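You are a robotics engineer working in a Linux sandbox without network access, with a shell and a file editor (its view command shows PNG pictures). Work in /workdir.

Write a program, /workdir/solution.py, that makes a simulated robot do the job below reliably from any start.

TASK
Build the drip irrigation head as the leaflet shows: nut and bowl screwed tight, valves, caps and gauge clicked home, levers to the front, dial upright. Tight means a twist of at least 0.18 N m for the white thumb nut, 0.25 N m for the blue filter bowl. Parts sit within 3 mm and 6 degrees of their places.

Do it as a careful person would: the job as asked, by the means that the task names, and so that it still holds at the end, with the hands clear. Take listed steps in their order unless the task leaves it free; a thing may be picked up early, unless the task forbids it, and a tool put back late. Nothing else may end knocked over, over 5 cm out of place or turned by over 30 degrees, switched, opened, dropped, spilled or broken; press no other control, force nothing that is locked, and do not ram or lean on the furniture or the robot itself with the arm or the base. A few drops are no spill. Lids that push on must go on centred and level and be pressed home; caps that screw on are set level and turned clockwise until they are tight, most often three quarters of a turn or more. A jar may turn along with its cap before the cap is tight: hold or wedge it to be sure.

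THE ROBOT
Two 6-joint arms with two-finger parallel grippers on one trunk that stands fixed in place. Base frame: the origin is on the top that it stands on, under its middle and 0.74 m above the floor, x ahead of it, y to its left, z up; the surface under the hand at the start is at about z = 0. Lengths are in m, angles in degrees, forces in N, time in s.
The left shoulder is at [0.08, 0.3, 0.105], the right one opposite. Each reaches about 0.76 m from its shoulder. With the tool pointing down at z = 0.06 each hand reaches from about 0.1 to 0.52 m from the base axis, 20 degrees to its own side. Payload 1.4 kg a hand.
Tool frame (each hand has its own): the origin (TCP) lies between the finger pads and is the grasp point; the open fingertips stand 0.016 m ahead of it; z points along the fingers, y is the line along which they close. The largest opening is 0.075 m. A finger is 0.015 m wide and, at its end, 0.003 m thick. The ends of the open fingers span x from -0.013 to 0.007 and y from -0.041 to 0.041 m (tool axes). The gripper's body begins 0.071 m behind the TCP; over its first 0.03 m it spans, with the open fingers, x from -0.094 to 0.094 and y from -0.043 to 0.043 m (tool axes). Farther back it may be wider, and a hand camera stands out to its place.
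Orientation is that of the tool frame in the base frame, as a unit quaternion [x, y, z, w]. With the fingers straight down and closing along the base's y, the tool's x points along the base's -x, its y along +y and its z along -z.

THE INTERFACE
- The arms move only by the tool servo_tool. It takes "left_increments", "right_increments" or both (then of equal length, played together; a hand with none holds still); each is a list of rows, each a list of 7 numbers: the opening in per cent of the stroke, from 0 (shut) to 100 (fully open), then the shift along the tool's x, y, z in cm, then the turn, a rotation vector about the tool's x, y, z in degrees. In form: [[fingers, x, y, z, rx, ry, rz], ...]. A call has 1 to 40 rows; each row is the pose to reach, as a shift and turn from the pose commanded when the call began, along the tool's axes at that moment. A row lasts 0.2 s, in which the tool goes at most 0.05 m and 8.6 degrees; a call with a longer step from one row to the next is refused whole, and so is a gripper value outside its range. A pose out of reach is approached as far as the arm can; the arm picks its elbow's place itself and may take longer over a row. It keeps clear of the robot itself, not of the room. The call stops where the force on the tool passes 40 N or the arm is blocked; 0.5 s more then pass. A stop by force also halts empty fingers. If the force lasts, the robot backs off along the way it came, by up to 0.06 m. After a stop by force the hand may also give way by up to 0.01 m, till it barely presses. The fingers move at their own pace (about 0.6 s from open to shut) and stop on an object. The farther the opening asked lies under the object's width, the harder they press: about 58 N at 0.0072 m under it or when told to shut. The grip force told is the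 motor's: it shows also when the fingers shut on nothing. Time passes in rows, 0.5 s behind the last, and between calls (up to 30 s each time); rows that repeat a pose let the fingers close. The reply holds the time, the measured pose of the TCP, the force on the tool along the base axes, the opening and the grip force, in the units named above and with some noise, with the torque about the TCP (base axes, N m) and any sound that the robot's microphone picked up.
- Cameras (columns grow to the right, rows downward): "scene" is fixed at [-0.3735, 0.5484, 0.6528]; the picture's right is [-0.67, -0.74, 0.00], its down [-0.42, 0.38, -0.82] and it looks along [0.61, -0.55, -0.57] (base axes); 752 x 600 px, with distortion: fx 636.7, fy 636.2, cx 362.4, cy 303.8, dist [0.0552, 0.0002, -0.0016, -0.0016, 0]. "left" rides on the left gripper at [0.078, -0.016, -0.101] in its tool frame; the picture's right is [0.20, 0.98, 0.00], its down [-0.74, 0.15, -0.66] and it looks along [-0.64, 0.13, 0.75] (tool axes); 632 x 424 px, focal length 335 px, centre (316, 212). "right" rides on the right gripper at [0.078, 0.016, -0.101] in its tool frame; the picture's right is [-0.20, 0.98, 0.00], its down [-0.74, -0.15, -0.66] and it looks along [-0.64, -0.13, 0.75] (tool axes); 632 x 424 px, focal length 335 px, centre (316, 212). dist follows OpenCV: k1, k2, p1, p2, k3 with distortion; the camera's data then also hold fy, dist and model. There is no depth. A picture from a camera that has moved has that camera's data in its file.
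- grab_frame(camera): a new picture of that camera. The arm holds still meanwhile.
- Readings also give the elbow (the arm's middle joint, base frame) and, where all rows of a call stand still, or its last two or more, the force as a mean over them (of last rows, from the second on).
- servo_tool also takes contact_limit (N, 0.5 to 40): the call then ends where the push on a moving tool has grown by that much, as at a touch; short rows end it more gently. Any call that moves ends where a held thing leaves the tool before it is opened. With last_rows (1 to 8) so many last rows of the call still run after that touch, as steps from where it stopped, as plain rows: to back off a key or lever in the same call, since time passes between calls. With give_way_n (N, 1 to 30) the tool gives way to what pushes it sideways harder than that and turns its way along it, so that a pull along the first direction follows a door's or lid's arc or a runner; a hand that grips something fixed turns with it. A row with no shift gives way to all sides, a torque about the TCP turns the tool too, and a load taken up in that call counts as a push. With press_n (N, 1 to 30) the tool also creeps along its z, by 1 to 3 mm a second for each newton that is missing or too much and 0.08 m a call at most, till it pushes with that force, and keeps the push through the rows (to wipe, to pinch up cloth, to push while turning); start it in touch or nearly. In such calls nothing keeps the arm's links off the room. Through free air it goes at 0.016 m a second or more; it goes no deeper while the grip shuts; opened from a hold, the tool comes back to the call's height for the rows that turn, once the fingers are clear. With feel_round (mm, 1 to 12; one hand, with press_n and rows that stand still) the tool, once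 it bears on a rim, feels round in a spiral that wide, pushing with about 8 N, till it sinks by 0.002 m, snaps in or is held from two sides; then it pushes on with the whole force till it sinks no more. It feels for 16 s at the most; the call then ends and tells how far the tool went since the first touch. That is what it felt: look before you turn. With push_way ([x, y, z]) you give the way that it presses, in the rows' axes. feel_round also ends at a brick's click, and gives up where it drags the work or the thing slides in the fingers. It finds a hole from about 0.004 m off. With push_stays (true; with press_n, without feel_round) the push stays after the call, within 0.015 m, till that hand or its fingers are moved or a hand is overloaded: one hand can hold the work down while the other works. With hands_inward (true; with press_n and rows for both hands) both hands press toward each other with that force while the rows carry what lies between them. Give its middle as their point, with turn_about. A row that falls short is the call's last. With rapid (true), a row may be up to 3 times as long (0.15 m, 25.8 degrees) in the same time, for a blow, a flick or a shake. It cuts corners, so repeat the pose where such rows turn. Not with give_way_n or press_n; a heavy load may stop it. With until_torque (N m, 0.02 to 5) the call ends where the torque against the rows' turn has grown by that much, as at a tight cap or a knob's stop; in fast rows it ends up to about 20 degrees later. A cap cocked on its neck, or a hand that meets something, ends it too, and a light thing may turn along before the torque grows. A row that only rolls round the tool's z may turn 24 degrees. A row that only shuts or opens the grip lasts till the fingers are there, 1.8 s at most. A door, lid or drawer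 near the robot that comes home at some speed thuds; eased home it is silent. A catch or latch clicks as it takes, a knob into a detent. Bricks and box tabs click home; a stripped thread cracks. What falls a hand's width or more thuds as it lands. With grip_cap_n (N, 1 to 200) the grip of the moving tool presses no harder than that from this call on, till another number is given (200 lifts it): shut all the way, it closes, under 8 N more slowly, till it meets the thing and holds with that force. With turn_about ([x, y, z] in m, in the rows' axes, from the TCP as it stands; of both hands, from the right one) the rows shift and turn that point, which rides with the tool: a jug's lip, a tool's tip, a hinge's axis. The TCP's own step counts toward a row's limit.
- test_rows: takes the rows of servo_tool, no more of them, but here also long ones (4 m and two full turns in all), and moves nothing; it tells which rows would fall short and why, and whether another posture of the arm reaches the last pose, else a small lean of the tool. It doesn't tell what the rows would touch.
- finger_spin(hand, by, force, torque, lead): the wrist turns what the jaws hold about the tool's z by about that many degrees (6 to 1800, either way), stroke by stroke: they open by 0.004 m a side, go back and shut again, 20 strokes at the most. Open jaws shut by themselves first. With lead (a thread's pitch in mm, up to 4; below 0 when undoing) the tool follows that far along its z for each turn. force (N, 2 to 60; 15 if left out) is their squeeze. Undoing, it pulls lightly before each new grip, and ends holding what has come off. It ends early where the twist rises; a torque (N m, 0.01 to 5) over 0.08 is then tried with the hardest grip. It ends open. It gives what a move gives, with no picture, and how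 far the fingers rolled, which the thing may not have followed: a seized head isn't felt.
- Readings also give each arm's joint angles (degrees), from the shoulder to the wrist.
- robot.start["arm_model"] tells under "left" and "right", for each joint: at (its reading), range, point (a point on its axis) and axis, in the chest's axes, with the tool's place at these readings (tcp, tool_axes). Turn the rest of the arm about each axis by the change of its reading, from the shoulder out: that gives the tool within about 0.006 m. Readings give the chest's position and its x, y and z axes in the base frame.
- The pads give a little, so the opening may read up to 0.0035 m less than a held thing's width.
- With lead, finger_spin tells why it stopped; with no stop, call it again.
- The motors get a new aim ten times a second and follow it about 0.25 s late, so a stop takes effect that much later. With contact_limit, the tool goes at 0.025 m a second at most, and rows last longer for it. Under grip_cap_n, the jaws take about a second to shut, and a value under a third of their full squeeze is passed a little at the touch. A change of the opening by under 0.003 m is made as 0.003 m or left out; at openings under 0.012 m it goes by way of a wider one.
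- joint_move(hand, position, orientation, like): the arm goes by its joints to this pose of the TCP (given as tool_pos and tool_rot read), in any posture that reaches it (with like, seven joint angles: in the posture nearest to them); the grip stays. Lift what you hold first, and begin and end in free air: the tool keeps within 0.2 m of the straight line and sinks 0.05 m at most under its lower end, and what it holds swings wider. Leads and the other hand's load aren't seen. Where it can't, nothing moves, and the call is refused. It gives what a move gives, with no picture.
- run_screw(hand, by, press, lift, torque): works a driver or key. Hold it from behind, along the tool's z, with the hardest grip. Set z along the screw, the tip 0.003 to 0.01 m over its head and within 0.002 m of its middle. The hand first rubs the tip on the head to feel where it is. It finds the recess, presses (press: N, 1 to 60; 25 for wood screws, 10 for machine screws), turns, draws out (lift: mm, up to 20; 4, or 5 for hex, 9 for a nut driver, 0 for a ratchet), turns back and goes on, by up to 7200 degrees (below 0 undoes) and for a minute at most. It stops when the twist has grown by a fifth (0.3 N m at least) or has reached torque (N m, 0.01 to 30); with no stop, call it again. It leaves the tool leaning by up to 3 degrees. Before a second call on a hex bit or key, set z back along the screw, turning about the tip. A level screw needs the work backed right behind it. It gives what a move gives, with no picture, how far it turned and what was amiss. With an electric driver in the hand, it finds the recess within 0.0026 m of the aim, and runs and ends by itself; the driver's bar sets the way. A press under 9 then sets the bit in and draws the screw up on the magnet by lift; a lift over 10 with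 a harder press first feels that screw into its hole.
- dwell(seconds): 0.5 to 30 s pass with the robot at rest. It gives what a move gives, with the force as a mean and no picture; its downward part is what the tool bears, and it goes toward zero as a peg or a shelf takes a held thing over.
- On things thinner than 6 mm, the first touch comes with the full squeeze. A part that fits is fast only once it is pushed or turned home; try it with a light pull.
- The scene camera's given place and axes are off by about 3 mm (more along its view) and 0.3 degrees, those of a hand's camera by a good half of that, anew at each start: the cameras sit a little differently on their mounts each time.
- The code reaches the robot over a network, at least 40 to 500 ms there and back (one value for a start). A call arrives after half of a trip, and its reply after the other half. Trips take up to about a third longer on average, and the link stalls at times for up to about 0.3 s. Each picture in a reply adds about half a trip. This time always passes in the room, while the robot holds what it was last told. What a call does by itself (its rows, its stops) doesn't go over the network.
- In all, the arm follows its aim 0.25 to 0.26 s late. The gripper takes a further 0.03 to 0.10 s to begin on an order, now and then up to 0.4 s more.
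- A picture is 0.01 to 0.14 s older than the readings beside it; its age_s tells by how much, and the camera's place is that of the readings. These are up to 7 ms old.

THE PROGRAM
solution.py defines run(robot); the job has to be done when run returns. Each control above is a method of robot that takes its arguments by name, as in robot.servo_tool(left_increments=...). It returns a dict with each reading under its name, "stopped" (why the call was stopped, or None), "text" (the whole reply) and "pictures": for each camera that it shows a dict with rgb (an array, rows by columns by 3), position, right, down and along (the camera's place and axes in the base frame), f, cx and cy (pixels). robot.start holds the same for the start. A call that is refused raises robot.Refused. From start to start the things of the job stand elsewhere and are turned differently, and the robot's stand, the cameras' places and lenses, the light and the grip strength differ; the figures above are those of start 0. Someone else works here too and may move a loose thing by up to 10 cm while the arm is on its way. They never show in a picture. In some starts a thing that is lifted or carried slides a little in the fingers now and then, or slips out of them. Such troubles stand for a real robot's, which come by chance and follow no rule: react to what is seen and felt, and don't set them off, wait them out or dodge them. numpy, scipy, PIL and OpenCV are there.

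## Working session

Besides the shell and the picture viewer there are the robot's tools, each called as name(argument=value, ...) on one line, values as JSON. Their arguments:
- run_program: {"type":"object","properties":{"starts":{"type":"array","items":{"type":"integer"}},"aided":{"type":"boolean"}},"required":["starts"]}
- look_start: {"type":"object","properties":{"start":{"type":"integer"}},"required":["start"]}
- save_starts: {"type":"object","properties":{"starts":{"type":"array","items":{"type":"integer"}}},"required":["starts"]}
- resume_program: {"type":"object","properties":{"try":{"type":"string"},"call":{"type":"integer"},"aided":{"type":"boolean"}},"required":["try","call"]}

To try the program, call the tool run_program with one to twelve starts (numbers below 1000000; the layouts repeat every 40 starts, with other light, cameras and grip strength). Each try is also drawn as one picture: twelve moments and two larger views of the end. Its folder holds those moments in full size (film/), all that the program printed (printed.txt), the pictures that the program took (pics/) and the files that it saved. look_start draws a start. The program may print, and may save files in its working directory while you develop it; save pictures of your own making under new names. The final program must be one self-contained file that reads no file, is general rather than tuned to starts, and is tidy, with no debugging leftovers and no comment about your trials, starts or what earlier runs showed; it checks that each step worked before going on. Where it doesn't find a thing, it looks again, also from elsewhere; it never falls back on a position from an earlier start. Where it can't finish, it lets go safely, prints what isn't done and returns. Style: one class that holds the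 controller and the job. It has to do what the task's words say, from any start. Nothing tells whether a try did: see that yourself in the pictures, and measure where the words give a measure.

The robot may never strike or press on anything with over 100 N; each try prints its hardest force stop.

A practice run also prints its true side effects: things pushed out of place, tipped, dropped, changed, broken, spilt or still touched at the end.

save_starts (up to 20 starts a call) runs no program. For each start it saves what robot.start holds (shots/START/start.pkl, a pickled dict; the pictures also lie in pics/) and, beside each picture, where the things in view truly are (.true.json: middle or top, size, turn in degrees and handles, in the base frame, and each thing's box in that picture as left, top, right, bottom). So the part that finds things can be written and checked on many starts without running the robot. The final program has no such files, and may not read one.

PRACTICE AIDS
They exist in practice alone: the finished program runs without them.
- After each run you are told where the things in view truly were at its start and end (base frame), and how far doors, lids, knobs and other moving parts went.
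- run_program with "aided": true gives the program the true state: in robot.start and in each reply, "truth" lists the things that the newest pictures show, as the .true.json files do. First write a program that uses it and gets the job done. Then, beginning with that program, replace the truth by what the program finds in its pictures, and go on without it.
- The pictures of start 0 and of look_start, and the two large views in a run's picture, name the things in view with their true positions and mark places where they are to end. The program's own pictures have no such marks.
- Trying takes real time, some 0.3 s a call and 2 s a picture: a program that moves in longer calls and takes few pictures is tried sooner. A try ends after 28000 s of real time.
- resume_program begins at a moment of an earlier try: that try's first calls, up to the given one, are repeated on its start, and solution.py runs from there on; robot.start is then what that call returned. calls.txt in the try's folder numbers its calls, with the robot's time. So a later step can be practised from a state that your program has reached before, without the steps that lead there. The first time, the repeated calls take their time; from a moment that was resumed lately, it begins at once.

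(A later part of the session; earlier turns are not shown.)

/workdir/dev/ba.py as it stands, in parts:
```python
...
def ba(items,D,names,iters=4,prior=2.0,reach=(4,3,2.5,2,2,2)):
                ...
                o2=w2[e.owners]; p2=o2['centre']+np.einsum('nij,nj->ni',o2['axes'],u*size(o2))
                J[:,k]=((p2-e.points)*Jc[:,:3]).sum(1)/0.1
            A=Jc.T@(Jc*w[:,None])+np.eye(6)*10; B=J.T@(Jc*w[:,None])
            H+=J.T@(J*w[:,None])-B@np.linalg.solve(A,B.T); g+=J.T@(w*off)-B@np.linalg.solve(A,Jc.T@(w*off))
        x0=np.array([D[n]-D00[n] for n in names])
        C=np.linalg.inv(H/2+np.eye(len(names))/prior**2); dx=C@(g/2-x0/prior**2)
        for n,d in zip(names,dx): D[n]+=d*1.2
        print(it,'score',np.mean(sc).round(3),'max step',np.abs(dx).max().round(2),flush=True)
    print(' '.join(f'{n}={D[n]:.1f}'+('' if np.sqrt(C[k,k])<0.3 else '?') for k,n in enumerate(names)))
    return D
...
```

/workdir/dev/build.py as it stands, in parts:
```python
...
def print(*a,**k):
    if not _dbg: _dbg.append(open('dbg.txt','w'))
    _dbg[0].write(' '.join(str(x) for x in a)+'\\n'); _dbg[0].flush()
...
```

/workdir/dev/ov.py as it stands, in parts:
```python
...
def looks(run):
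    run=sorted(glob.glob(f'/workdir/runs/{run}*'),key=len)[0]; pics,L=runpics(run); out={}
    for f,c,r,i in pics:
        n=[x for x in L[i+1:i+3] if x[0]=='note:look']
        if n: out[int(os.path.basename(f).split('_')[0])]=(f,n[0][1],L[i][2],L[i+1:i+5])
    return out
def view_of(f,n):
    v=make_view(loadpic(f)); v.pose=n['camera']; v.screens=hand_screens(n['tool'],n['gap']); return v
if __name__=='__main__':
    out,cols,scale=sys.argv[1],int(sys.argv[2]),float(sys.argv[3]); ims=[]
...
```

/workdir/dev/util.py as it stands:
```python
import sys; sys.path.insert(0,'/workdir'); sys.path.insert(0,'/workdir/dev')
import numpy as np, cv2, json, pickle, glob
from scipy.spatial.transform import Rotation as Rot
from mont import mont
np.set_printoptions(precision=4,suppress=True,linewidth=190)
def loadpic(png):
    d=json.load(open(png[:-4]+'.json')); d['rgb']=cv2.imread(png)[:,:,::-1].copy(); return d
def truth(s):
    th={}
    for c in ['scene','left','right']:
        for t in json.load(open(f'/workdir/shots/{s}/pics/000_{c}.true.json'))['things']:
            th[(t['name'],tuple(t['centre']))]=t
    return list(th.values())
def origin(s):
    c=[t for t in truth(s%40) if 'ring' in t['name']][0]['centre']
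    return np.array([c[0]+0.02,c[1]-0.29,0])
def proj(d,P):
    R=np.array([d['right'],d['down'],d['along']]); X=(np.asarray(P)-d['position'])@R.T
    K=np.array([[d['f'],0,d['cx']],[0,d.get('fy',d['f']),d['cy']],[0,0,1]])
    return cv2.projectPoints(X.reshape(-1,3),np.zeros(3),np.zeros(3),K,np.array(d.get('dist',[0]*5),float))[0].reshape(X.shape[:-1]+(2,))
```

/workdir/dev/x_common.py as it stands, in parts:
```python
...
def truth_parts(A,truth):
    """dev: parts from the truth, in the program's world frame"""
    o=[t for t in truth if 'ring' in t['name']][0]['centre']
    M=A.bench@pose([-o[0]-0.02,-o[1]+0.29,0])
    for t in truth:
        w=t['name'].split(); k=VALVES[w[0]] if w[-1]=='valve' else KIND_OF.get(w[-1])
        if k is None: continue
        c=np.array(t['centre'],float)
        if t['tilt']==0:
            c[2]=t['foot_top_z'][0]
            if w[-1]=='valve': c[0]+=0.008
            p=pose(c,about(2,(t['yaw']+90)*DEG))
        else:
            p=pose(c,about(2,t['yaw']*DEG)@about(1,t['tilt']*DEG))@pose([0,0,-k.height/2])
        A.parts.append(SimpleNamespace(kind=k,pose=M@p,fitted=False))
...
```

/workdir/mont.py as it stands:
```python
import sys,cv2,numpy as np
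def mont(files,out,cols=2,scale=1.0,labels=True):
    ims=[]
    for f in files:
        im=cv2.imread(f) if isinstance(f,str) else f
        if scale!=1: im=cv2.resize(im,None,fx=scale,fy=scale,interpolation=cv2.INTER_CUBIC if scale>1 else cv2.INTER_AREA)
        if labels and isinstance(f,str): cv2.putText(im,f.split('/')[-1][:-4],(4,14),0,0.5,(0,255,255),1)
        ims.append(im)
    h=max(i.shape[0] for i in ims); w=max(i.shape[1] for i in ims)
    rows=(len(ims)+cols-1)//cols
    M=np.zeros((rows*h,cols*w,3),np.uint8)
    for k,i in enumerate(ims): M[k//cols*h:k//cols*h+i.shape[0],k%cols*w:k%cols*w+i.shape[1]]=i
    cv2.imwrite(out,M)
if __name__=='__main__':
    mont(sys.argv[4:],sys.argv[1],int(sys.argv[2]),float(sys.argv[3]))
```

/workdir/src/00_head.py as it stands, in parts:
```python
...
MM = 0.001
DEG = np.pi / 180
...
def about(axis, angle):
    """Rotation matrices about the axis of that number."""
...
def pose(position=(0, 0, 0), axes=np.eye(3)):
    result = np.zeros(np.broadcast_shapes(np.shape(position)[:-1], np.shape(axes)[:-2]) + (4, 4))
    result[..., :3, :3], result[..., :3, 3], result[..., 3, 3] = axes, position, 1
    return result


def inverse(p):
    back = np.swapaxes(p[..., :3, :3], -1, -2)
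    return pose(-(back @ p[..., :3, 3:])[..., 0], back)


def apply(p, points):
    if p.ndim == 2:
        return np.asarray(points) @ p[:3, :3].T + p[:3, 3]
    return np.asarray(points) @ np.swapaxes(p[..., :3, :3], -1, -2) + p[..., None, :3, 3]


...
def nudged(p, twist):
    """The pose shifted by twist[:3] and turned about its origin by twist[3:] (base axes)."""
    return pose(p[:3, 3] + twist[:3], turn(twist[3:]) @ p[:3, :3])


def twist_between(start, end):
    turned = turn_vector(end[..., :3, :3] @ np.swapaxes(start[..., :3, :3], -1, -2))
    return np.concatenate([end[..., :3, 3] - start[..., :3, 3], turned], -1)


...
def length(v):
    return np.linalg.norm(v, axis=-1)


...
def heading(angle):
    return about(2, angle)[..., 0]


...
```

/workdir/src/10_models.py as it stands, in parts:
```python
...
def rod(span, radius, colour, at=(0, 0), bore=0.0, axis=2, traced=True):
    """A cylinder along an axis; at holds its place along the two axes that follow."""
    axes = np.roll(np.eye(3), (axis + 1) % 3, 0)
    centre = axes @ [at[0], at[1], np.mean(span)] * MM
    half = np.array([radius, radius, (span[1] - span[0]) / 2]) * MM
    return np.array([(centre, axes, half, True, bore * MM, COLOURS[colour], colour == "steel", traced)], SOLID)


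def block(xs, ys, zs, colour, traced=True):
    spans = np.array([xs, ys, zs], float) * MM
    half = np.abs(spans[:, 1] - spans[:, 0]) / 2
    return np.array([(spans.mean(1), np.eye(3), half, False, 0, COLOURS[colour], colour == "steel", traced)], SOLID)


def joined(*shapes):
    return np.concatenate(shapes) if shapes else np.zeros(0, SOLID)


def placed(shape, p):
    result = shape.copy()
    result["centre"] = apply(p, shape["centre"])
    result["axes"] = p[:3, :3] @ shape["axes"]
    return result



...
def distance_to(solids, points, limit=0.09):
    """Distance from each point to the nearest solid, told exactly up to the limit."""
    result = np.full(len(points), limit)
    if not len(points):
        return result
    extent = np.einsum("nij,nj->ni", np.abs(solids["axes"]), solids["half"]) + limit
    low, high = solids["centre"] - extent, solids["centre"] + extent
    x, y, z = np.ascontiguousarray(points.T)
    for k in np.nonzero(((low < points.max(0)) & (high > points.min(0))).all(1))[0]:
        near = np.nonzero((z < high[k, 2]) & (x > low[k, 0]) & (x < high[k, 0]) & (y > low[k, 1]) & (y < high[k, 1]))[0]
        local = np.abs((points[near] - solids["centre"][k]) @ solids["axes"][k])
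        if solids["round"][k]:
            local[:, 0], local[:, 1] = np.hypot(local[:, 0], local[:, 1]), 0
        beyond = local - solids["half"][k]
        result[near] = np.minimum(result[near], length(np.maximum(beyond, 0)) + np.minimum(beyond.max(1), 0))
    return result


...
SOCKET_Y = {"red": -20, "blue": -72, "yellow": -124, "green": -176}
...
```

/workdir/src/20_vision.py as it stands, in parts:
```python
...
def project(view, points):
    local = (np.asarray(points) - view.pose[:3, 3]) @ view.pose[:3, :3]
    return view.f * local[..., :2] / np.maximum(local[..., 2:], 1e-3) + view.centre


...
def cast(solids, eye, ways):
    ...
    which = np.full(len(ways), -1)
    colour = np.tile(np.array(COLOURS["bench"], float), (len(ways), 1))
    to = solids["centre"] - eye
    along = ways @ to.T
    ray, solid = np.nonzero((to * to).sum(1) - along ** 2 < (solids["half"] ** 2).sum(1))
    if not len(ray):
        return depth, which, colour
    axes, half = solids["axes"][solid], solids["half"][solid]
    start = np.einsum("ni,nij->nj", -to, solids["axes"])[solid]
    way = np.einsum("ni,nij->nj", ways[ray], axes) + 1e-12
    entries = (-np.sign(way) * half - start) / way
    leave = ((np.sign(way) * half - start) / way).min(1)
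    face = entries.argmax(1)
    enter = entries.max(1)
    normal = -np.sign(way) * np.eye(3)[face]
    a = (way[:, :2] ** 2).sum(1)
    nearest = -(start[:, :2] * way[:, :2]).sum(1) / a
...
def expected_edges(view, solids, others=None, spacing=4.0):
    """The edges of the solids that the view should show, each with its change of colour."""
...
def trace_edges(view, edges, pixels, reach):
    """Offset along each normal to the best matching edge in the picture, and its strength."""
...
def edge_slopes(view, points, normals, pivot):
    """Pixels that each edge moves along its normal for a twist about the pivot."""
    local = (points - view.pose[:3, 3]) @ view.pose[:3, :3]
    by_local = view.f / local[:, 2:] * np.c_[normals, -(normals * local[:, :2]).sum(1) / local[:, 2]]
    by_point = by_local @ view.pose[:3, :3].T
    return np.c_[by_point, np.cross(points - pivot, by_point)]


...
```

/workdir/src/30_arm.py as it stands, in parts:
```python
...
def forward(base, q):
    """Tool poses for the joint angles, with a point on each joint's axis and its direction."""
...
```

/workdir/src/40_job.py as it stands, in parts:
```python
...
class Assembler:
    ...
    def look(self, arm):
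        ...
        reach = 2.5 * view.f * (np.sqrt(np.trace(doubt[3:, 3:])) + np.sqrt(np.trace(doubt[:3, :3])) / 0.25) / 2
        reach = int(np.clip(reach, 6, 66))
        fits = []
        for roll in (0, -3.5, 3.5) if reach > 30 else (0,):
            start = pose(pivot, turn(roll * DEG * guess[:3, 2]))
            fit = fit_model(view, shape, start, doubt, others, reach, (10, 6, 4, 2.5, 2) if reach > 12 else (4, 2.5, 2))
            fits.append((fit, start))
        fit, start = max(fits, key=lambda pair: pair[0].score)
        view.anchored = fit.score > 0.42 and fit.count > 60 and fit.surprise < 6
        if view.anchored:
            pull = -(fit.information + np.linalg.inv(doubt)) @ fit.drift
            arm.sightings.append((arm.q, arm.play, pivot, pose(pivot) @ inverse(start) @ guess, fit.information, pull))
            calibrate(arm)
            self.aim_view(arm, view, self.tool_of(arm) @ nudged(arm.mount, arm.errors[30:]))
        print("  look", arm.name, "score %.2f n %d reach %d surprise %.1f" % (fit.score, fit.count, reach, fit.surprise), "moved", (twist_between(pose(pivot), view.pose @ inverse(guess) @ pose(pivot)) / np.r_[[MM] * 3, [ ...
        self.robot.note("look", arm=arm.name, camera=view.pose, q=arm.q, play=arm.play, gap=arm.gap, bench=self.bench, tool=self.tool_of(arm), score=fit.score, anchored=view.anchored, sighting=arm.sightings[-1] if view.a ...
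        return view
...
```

View /workdir/v/a.png

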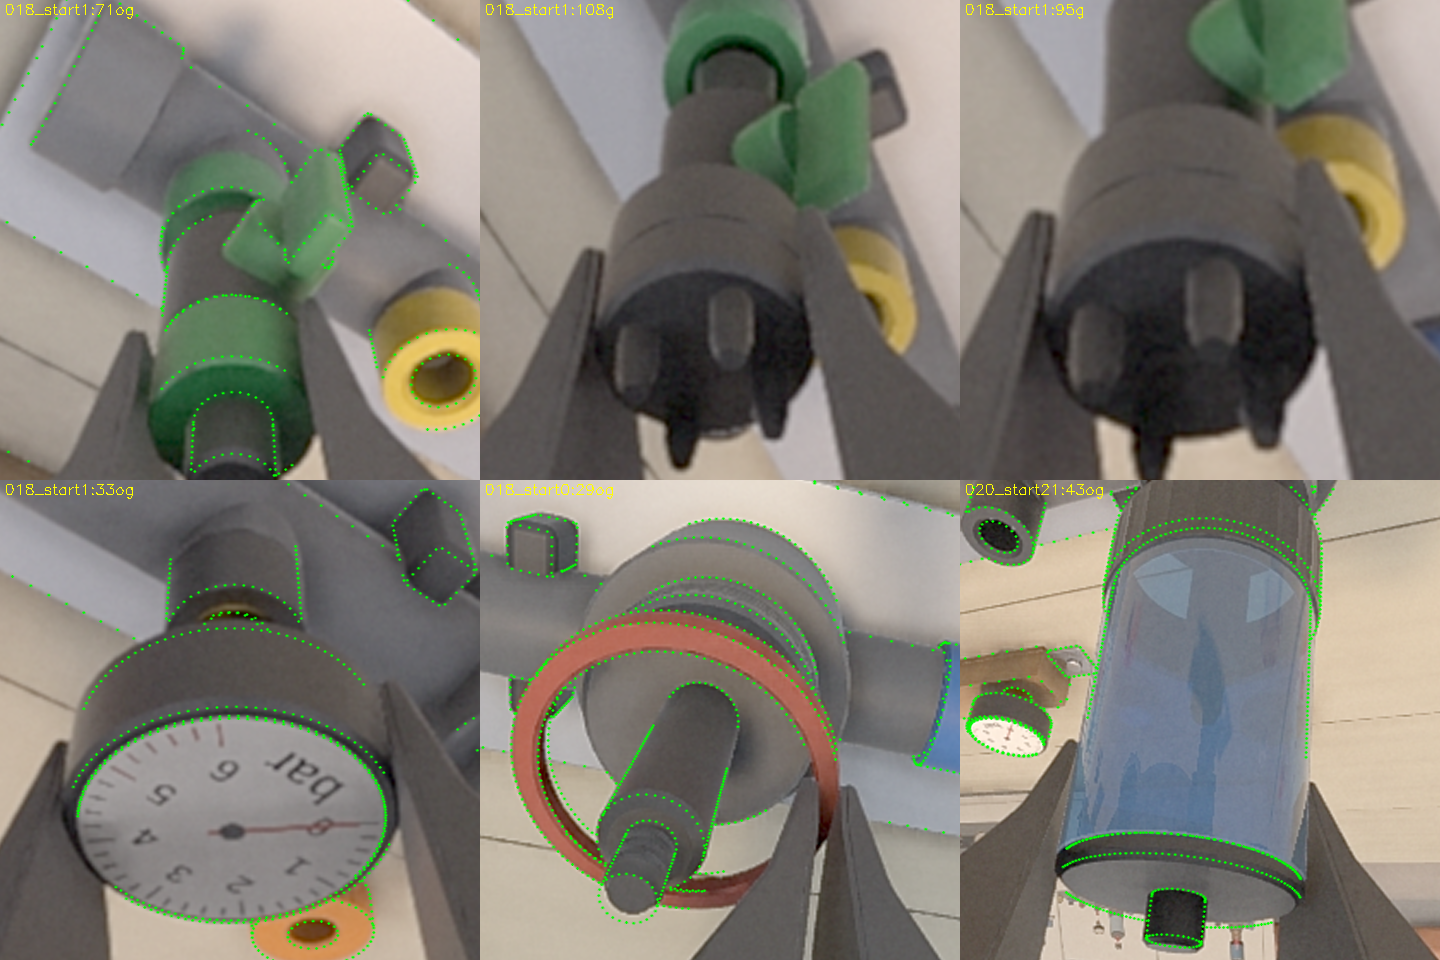

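```bash
cd /workdir/dev && cat > ba2.py <<'EOF'
from ov import *
import re
D0=dict(px=43.9,py=219.3,pz=7.7,pipe_r=13.7,pipe_z=24.4,sl_r=16.2,sl_y0=190.8,sl_y1=215.4,en_r=16,en_y0=-213.5,en_y1=-196.9,
 f_r=32,f_z=49,n_r=24.3,n_z=70.5,s_r=7.7,s_z=126,t_r=3.7,t_z=138,so_r=12.4,so_b=6.5,so_z=57,so_0=38,gs_r=11.9,gs_b=6.5,gs_z=57,
 c1=87.1,c2=-46,c3=-150,c_w=5.1,c_x0=13,c_x1=22.8,c_z=29.2,rk_w=15.9,rk_y0=-341.4,rk_y1=-20.1,rk_z=21.7,tab_l=21.6,tab_w=11.3,tab_z=3.1,
 st_r=27.2,st_z=11.8,bo_r=21.6,bo_z=16,stab=47.5,ri_r=29.4,ri_b=24.8,ri_z=6,
 v_sr=6,v_z1=14.3,v_br=11.2,v_z2=39.9,v_cr=11.3,v_z3=55.2,v_tr=5.5,v_z4=67.5,v_hz=26.2,v_hr=7.4,v_hx=-16.6,v_lx=-26.4,v_lw=2.1,v_l0=16.5,v_l1=38.2,
 g_sr=6,g_z1=13.5,g_hr=8.5,g_z2=27.8,g_r=23.5,g_fr=22,g_z3=43.5,p_r=20.6,p_b=8.5,p_z=14,nu_r=17.9,nu_b=3.9,nu_z=14.6,ca_r=11.3,ca_z=17.3,
 h_r=12.7,h_z=21.2,h_br=1.8,h_bo=5.5,h_t=31,b_cr=29.8,b_cz=19,b_r=27.6,b_z=96,b_er=27.6,b_ez=100,b_nr=5.7,b_t=110.5)
def shapes(d):
    d=SimpleNamespace(**d); S={}
    S['bench']=joined(block((-d.px,d.px),(-d.py,d.py),(0,d.pz),'steel'),
      rod((d.en_y1,d.sl_y0),d.pipe_r,'grey',(d.pipe_z,0),axis=1),rod((d.sl_y0,d.sl_y1),d.sl_r,'blue',(d.pipe_z,0),axis=1),rod((d.en_y0,d.en_y1),d.en_r,'grey',(d.pipe_z,0),axis=1),
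      rod((d.pz,d.f_z),d.f_r,'grey',(0,135)),rod((d.f_z,d.n_z),d.n_r,'grey',(0,135)),rod((d.n_z,d.s_z),d.s_r,'black',(0,135)),rod((d.s_z,d.t_z),d.t_r,'black',(0,135)),
      rod((30,d.gs_z),d.gs_r,'grey',(0,50),d.gs_b),
      *[rod((d.so_0,d.so_z),d.so_r,c,(0,y),d.so_b) for c,y in SOCKET_Y.items()],*[rod((30,d.so_0),d.gs_r,'grey',(0,y)) for c,y in SOCKET_Y.items()],
      *[block((s*d.c_x0,s*d.c_x1),(y-d.c_w,y+d.c_w),(d.pz,d.c_z),'black') for s in (-1,1) for y in (d.c1,d.c2,d.c3)],
      block((130-d.rk_w,130+d.rk_w),(d.rk_y0,d.rk_y1),(0,d.rk_z),'wood'),
      block((130-d.tab_w,130+d.tab_w),(d.rk_y1,d.rk_y1+d.tab_l),(0,d.tab_z),'steel'),block((130-d.tab_w,130+d.tab_w),(d.rk_y0-d.tab_l,d.rk_y0),(0,d.tab_z),'steel'),
      rod((0,d.st_z),d.st_r,'wood',(-20,290)),rod((d.st_z,d.bo_z),d.bo_r,'wood',(-20,290)),block((-20-d.tab_w,-20+d.tab_w),(290-d.stab,290+d.stab),(0,d.tab_z),'steel'))
    S['ring']=rod((0,d.ri_z),d.ri_r,'rubber',bore=d.ri_b)
    for c in SOCKET_Y:
        S[c]=joined(rod((0,d.v_z1),d.v_sr,'black'),rod((d.v_z1,d.v_z2),d.v_br,'black'),rod((d.v_z2,d.v_z3),d.v_cr,c),rod((d.v_z3,d.v_z4),d.v_tr,'black'),
            rod((d.v_hx,-5),d.v_hr,c,(0,d.v_hz),axis=0),block((d.v_lx,d.v_hx),(-d.v_lw,d.v_lw),(d.v_l0,d.v_l1),c))
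    S['gauge']=joined(rod((0,d.g_z1),d.g_sr,'brass'),rod((d.g_z1,d.g_z2),d.g_hr,'brass'),rod((d.g_z2,d.g_z3),d.g_r,'black'),rod((d.g_z3,d.g_z3+0.4),d.g_fr,'white'))
    S['pack']=rod((0,d.p_z),d.p_r,'orange',bore=d.p_b); S['nut']=rod((0,d.nu_z),d.nu_r,'white',bore=d.nu_b); S['cap']=rod((0,d.ca_z),d.ca_r,'white')
    S['head']=joined(rod((0,d.h_z),d.h_r,'black'),*[rod((d.h_z,d.h_t),d.h_br,'black',(a*d.h_bo,b*d.h_bo)) for a in (-1,1) for b in (-1,1)])
    S['bowl']=joined(rod((0,d.b_cz),d.b_cr,'black',bore=25),rod((d.b_cz,d.b_z),d.b_r,'bowl'),rod((d.b_z,d.b_ez),d.b_er,'black'),rod((d.b_ez,d.b_t),d.b_nr,'black'))
    return S
H_={'ring':6,'gauge':44,'pack':14,'nut':15,'cap':18,'head':32,'bowl':111,'red':68,'blue':68,'yellow':68,'green':68}
def items_of(run):
    s=int(re.findall(r'start(\d+)',run)[0]); o=origin(s); out=[]
    for p,(f,n,rep,after) in looks(run).items():
        if 'truth' not in rep or abs(n['bench'][0,1])>0.02: continue
        M=n['bench']@pose(-o); B=[('bench',n['bench'],None)]; skip=False
        for t in rep['truth']:
            w=t['name'].split(); k=w[0] if w[-1]=='valve' else w[-1]
            if k not in H_: continue
            c=np.array(t['centre'],float); held=n.get('load') and k in n['load'][0] and length(apply(M,c)-n['tool'][:3,3])<0.06
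            if t['tilt']>4: 
                if k=='bowl' and t['tilt']>85: pass
                continue
            if k=='ring' and c[2]>0.016: continue
            if w[-1]=='valve': c[:2]+=0.008*heading((t['yaw']+90)*DEG)[:2]
            P=M@pose(c,about(2,(t['yaw']+90)*DEG))@pose([0,0,-H_[k]*MM/2])
            if t['tilt']==0 and not held: P[2,3]=t['foot_top_z'][0]
            loose=held or t['tilt']>0
            B.append((k,P,np.r_[[0.4*MM]*2,(0.4 if loose else 0.12)*MM,[(1.5 if loose else 0.2)*DEG]*2,0.5*DEG]))
        v=view_of(f,n); out.append(SimpleNamespace(v=v,B=B,cam0=v.pose.copy(),B0=[b[1].copy() for b in B],name=run+':%d'%p,anch=n['anchored']))
    return out
def solve(items,D,names,reaches):
    D=dict(D); D00=dict(D)
    for reach,free in reaches:
        S=shapes(D); Sp=[shapes({**D,n:D[n]+0.1}) for n in names]; N=len(names); H=np.zeros((N,N)); g=np.zeros(N); per={}
        for I in items:
            v=I.v; W=joined(*[placed(S[k],P) for k,P,_ in I.B]); body=np.concatenate([[b]*len(S[k]) for b,(k,_,_) in enumerate(I.B)])
            e=expected_edges(v,W,spacing=3); px=project(v,e.points)
            if len(px)<30: continue
            off,st=trace_edges(v,e,px,reach); w=st*(st>0.15)/(1+(off/(0.4*reach))**2)**2/1.5
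            o=W[e.owners]; loc=np.einsum('ni,nij->nj',e.points-o['centre'],o['axes']); inner=o['round']&(np.abs(np.hypot(loc[:,0],loc[:,1])-o['bore'])<1e-6)
            def size(o):
                s=o['half'].copy(); s[inner,0]=s[inner,1]=o['bore'][inner]; return s
            u=loc/size(o); nb=len(I.B); pv=v.pose[:3,3]; Jc=edge_slopes(v,e.points,e.normals,pv); A=np.zeros((len(u),6*nb)); A[:,:6]=-Jc; bo=body[e.owners]
            prior=np.zeros(6*nb); x0=np.zeros(6*nb); prior[:6]=np.r_[[2*MM]*3,[0.5*DEG]*3]**-2; x0[:6]=twist_between(I.cam0,v.pose)
            for b in range(1,nb):
                m=bo==b; A[m,6*b:6*b+6]=edge_slopes(v,e.points[m],e.normals[m],I.B[b][1][:3,3]); prior[6*b:6*b+6]=I.B[b][2]**-2; x0[6*b:6*b+6]=twist_between(I.B0[b],I.B[b][1])
                if m.sum()>20: per.setdefault(I.B[b][0],[]).append((np.minimum(st[m]/0.6,1)*np.exp(-0.5*(off[m]/0.9)**2)).mean())
            if (bo==0).sum()>100: per.setdefault('bench',[]).append((np.minimum(st/0.6,1)*np.exp(-0.5*(off/0.9)**2))[bo==0].mean())
            AA=A.T@(A*w[:,None])+np.diag(prior); ga=A.T@(w*off)-prior*x0
            if free:
                J=np.zeros((len(u),N))
                for k,s2 in enumerate(Sp):
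                    o2=joined(*[placed(s2[kk],P) for kk,P,_ in I.B])[e.owners]; J[:,k]=((o2['centre']+np.einsum('nij,nj->ni',o2['axes'],u*size(o2))-e.points)*Jc[:,:3]).sum(1)/0.1
                Bm=J.T@(A*w[:,None]); H+=J.T@(J*w[:,None])-Bm@np.linalg.solve(AA,Bm.T); g+=J.T@(w*off)-Bm@np.linalg.solve(AA,ga)
            x=np.linalg.solve(AA,ga); old=v.pose; v.pose=nudged(v.pose,x[:6]); v.screens=[p@old@inverse(v.pose) for p in v.screens]
            I.B=[I.B[0]]+[(k,nudged(P,x[6*b+6:6*b+12]),s) for b,(k,P,s) in enumerate(I.B[1:])]
        if free:
            C=np.linalg.inv(H/3+np.eye(N)/1.5**2); dx=C@(g/3-np.array([D[n]-D00[n] for n in names])/1.5**2)
            for n,d in zip(names,dx): D[n]+=1.3*d
        print(reach,{k:round(float(np.mean(x)),2) for k,x in per.items()},np.abs(dx).max().round(2) if free else '',flush=True)
    print(' '.join(f'{n}={D[n]:.1f}'+('' if np.sqrt(C[k,k])<0.2 else '?') for k,n in enumerate(names)))
    print('camera moves',np.mean([twist_between(I.cam0,I.v.pose) for I in items if I.anch],0)/np.r_[[MM]*3,[DEG]*3])
    return D
if __name__=='__main__':
    items=[]
    for run in ('015_start1','016_start2','016_start3','017_start0','017_start5','018_start1','018_start13','018_start9','019_start13','019_start23','020_start21'): items+=items_of(run)
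    print(len(items))
    D=solve(items,D0,list(D0),[(8,0),(5,0),(4,0),(4,1),(4,1),(3,1),(3,1),(2.5,1),(2.5,1),(2,1),(2,1)])
    pickle.dump(D,open('D2.pkl','wb'))
EOF
OMP_NUM_THREADS=1 timeout 560 python3 ba2.py
```

```text
154
8 {'ring': 0.59, 'pack': 0.59, 'cap': 0.61, 'red': 0.64, 'blue': 0.7, 'yellow': 0.64, 'green': 0.65, 'bench': 0.57, 'nut': 0.55, 'gauge': 0.61, 'head': 0.63, 'bowl': 0.27} 
5 {'ring': 0.68, 'pack': 0.78, 'cap': 0.71, 'red': 0.71, 'blue': 0.78, 'yellow': 0.73, 'green': 0.71, 'bench': 0.6, 'nut': 0.69, 'gauge': 0.68, 'head': 0.7, 'bowl': 0.38} 
4 {'ring': 0.69, 'pack': 0.79, 'cap': 0.72, 'red': 0.71, 'blue': 0.78, 'yellow': 0.73, 'green': 0.72, 'bench': 0.6, 'nut': 0.7, 'gauge': 0.68, 'head': 0.71, 'bowl': 0.41} 
4 {'ring': 0.69, 'pack': 0.78, 'cap': 0.72, 'red': 0.71, 'blue': 0.78, 'yellow': 0.73, 'green': 0.72, 'bench': 0.6, 'nut': 0.7, 'gauge': 0.68, 'head': 0.71, 'bowl': 0.42} 2.4
4 {'ring': 0.68, 'pack': 0.75, 'cap': 0.67, 'red': 0.71, 'blue': 0.78, 'yellow': 0.73, 'green': 0.72, 'bench': 0.63, 'nut': 0.66, 'gauge': 0.67, 'head': 0.72, 'bowl': 0.38} 0.97
3 {'ring': 0.7, 'pack': 0.79, 'cap': 0.74, 'red': 0.72, 'blue': 0.79, 'yellow': 0.74, 'green': 0.73, 'bench': 0.65, 'nut': 0.7, 'gauge': 0.7, 'head': 0.72, 'bowl': 0.5} 0.58
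3 {'ring': 0.7, 'pack': 0.8, 'cap': 0.74, 'red': 0.72, 'blue': 0.79, 'yellow': 0.74, 'green': 0.73, 'bench': 0.66, 'nut': 0.7, 'gauge': 0.69, 'head': 0.73, 'bowl': 0.57} 0.32
2.5 {'ring': 0.7, 'pack': 0.8, 'cap': 0.74, 'red': 0.73, 'blue': 0.79, 'yellow': 0.74, 'green': 0.73, 'bench': 0.66, 'nut': 0.7, 'gauge': 0.69, 'head': 0.73, 'bowl': 0.6} 0.25
2.5 {'ring': 0.7, 'pack': 0.8, 'cap': 0.74, 'red': 0.73, 'blue': 0.79, 'yellow': 0.74, 'green': 0.73, 'bench': 0.66, 'nut': 0.7, 'gauge': 0.68, 'head': 0.73, 'bowl': 0.61} 0.13
2 {'ring': 0.71, 'pack': 0.8, 'cap': 0.74, 'red': 0.72, 'blue': 0.79, 'yellow': 0.74, 'green': 0.73, 'bench': 0.65, 'nut': 0.7, 'gauge': 0.68, 'head': 0.73, 'bowl': 0.62} 0.07
2 {'ring': 0.71, 'pack': 0.8, 'cap': 0.73, 'red': 0.72, 'blue': 0.79, 'yellow': 0.74, 'green': 0.73, 'bench': 0.65, 'nut': 0.7, 'gauge': 0.68, 'head': 0.73, 'bowl': 0.62} 0.04
px=44.2 py=219.5 pz=7.1 pipe_r=14.0 pipe_z=24.0 sl_r=16.2 sl_y0=190.7 sl_y1=215.1 en_r=16.1 en_y0=-212.9 en_y1=-196.8? f_r=31.9 f_z=48.4 n_r=24.4 n_z=70.0 s_r=7.7 s_z=124.5 t_r=3.8 t_z=137.3? so_r=12.3 so_b=6.5 so_z=57.0 so_0=41.4 gs_r=12.0 gs_b=6.5 gs_z=56.6 c1=86.9 c2=-46.0 c3=-150.0 c_w=5.0 c_x0=13.2 c_x1=23.0 c_z=28.8 rk_w=16.0 rk_y0=-340.3? rk_y1=-19.7 rk_z=21.3 tab_l=20.9 tab_w=11.4 tab_z=2.8 st_r=27.0 st_z=10.6 bo_r=21.2 bo_z=15.9 stab=47.5 ri_r=29.4 ri_b=24.9 ri_z=5.3 v_sr=6.2? v_z1=14.2 v_br=11.1 v_z2=39.4 v_cr=11.2 v_z3=54.9 v_tr=5.6 v_z4=66.3 v_hz=26.3? v_hr=7.5 v_hx=-17.1 v_lx=-26.1 v_lw=2.1 v_l0=16.3? v_l1=37.8 g_sr=6.2? g_z1=13.2? g_hr=9.0? g_z2=27.2? g_r=23.6 g_fr=21.7 g_z3=43.4 p_r=20.8 p_b=8.4 p_z=13.2 nu_r=18.0 nu_b=3.9 nu_z=14.0 ca_r=11.4 ca_z=16.3 h_r=12.6 h_z=20.8? h_br=1.6 h_bo=5.5 h_t=31.0? b_cr=29.2 b_cz=22.3 b_r=28.2 b_z=94.6 b_er=28.2 b_ez=97.1 b_nr=6.7 b_t=109.4
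camera moves [-0.0612 -0.1389 -0.1157  0.0391  0.0067  0.0093]
```

```bash
cd /workdir && python3 mont.py v/a.png 5 0.42 $(for s in 1 2 3 4 6 8 10 12 15 17 19 24 27 28 31 33 35 36 38 39; do echo shots/$s/pics/000_scene.png; done)
```

```text
(no output)
```

View /workdir/v/a.png

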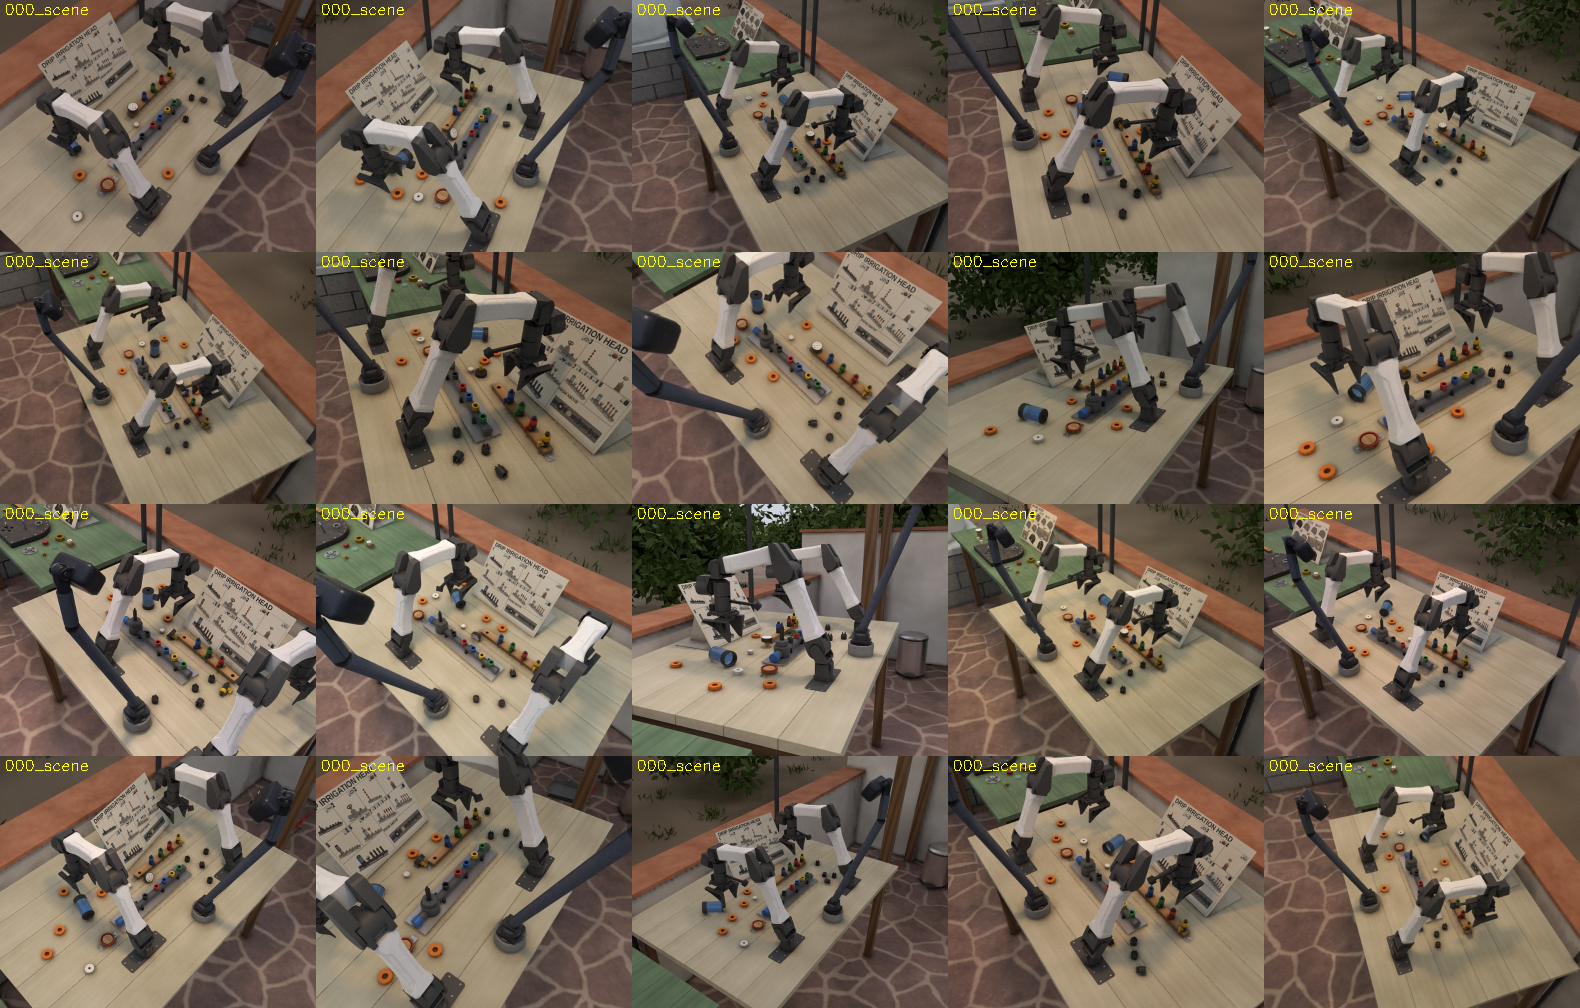

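```bash
cd /workdir && python3 mont.py v/a.png 3 0.68 $(for s in 7 14 26 32 20 16; do echo shots/$s/pics/000_scene.png; done); cd dev; python3 -c "
from lib import *
print(forward(np.array([0.06,0.3,0.125]),np.array([55,-20,100,70,0,0])*DEG)[0][:3])
import collections
P=collections.defaultdict(list)
for s in range(40):
    o=origin(s)
    for t in truth(s):
        w=t['name'].split()[-1]
        if w in ('pack','nut','cap','bowl','head','gauge','valve'): P[w].append(np.r_[np.array(t['centre'][:2])-o[:2],t['centre'][:2],min(length(np.array(t['centre'][:2])-[0.06,y]) for y in (0.3,-0.3))])
for k,v in P.items(): print(k,np.min(v,0),np.max(v,0))
print(set(t['name'] for s in range(40) for t in truth(s)))
"
```

```text
[[-0.4967 -0.8192  0.2868  0.1992]
 [-0.7094  0.5736  0.4096  0.4987]
 [-0.5     0.     -0.866   0.2446]]
pack [-0.225  -0.158   0.035  -0.421   0.1038] [0.382  0.504  0.652  0.7    0.6065]
nut [-0.076   0.218   0.158   0.046   0.1437] [0.158  0.492  0.428  0.703  0.4573]
bowl [ 0.076   0.136   0.343  -0.053   0.2945] [0.29   0.378  0.56   0.541  0.5176]
cap [ 0.075  -0.      0.306  -0.229   0.2462] [0.183  0.175  0.453  0.355  0.4914]
gauge [ 0.089  -0.055   0.312  -0.315   0.2972] [0.184  0.07   0.454  0.244  0.4737]
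valve [ 0.067  -0.346   0.337  -0.59    0.2883] [ 0.122  -0.125   0.392   0.155   0.4441]
head [-0.171  -0.399   0.057  -0.642   0.0893] [ 0.119  -0.13    0.389   0.15    0.4364]
{'blue valve', 'orange filter pack', 'leaflet', 'red valve', 'black outlet head', 'white thumb nut', 'yellow valve', 'red sealing ring', 'blue filter bowl', 'small white cap', 'pressure gauge', 'drip manifold', 'green valve'}
```

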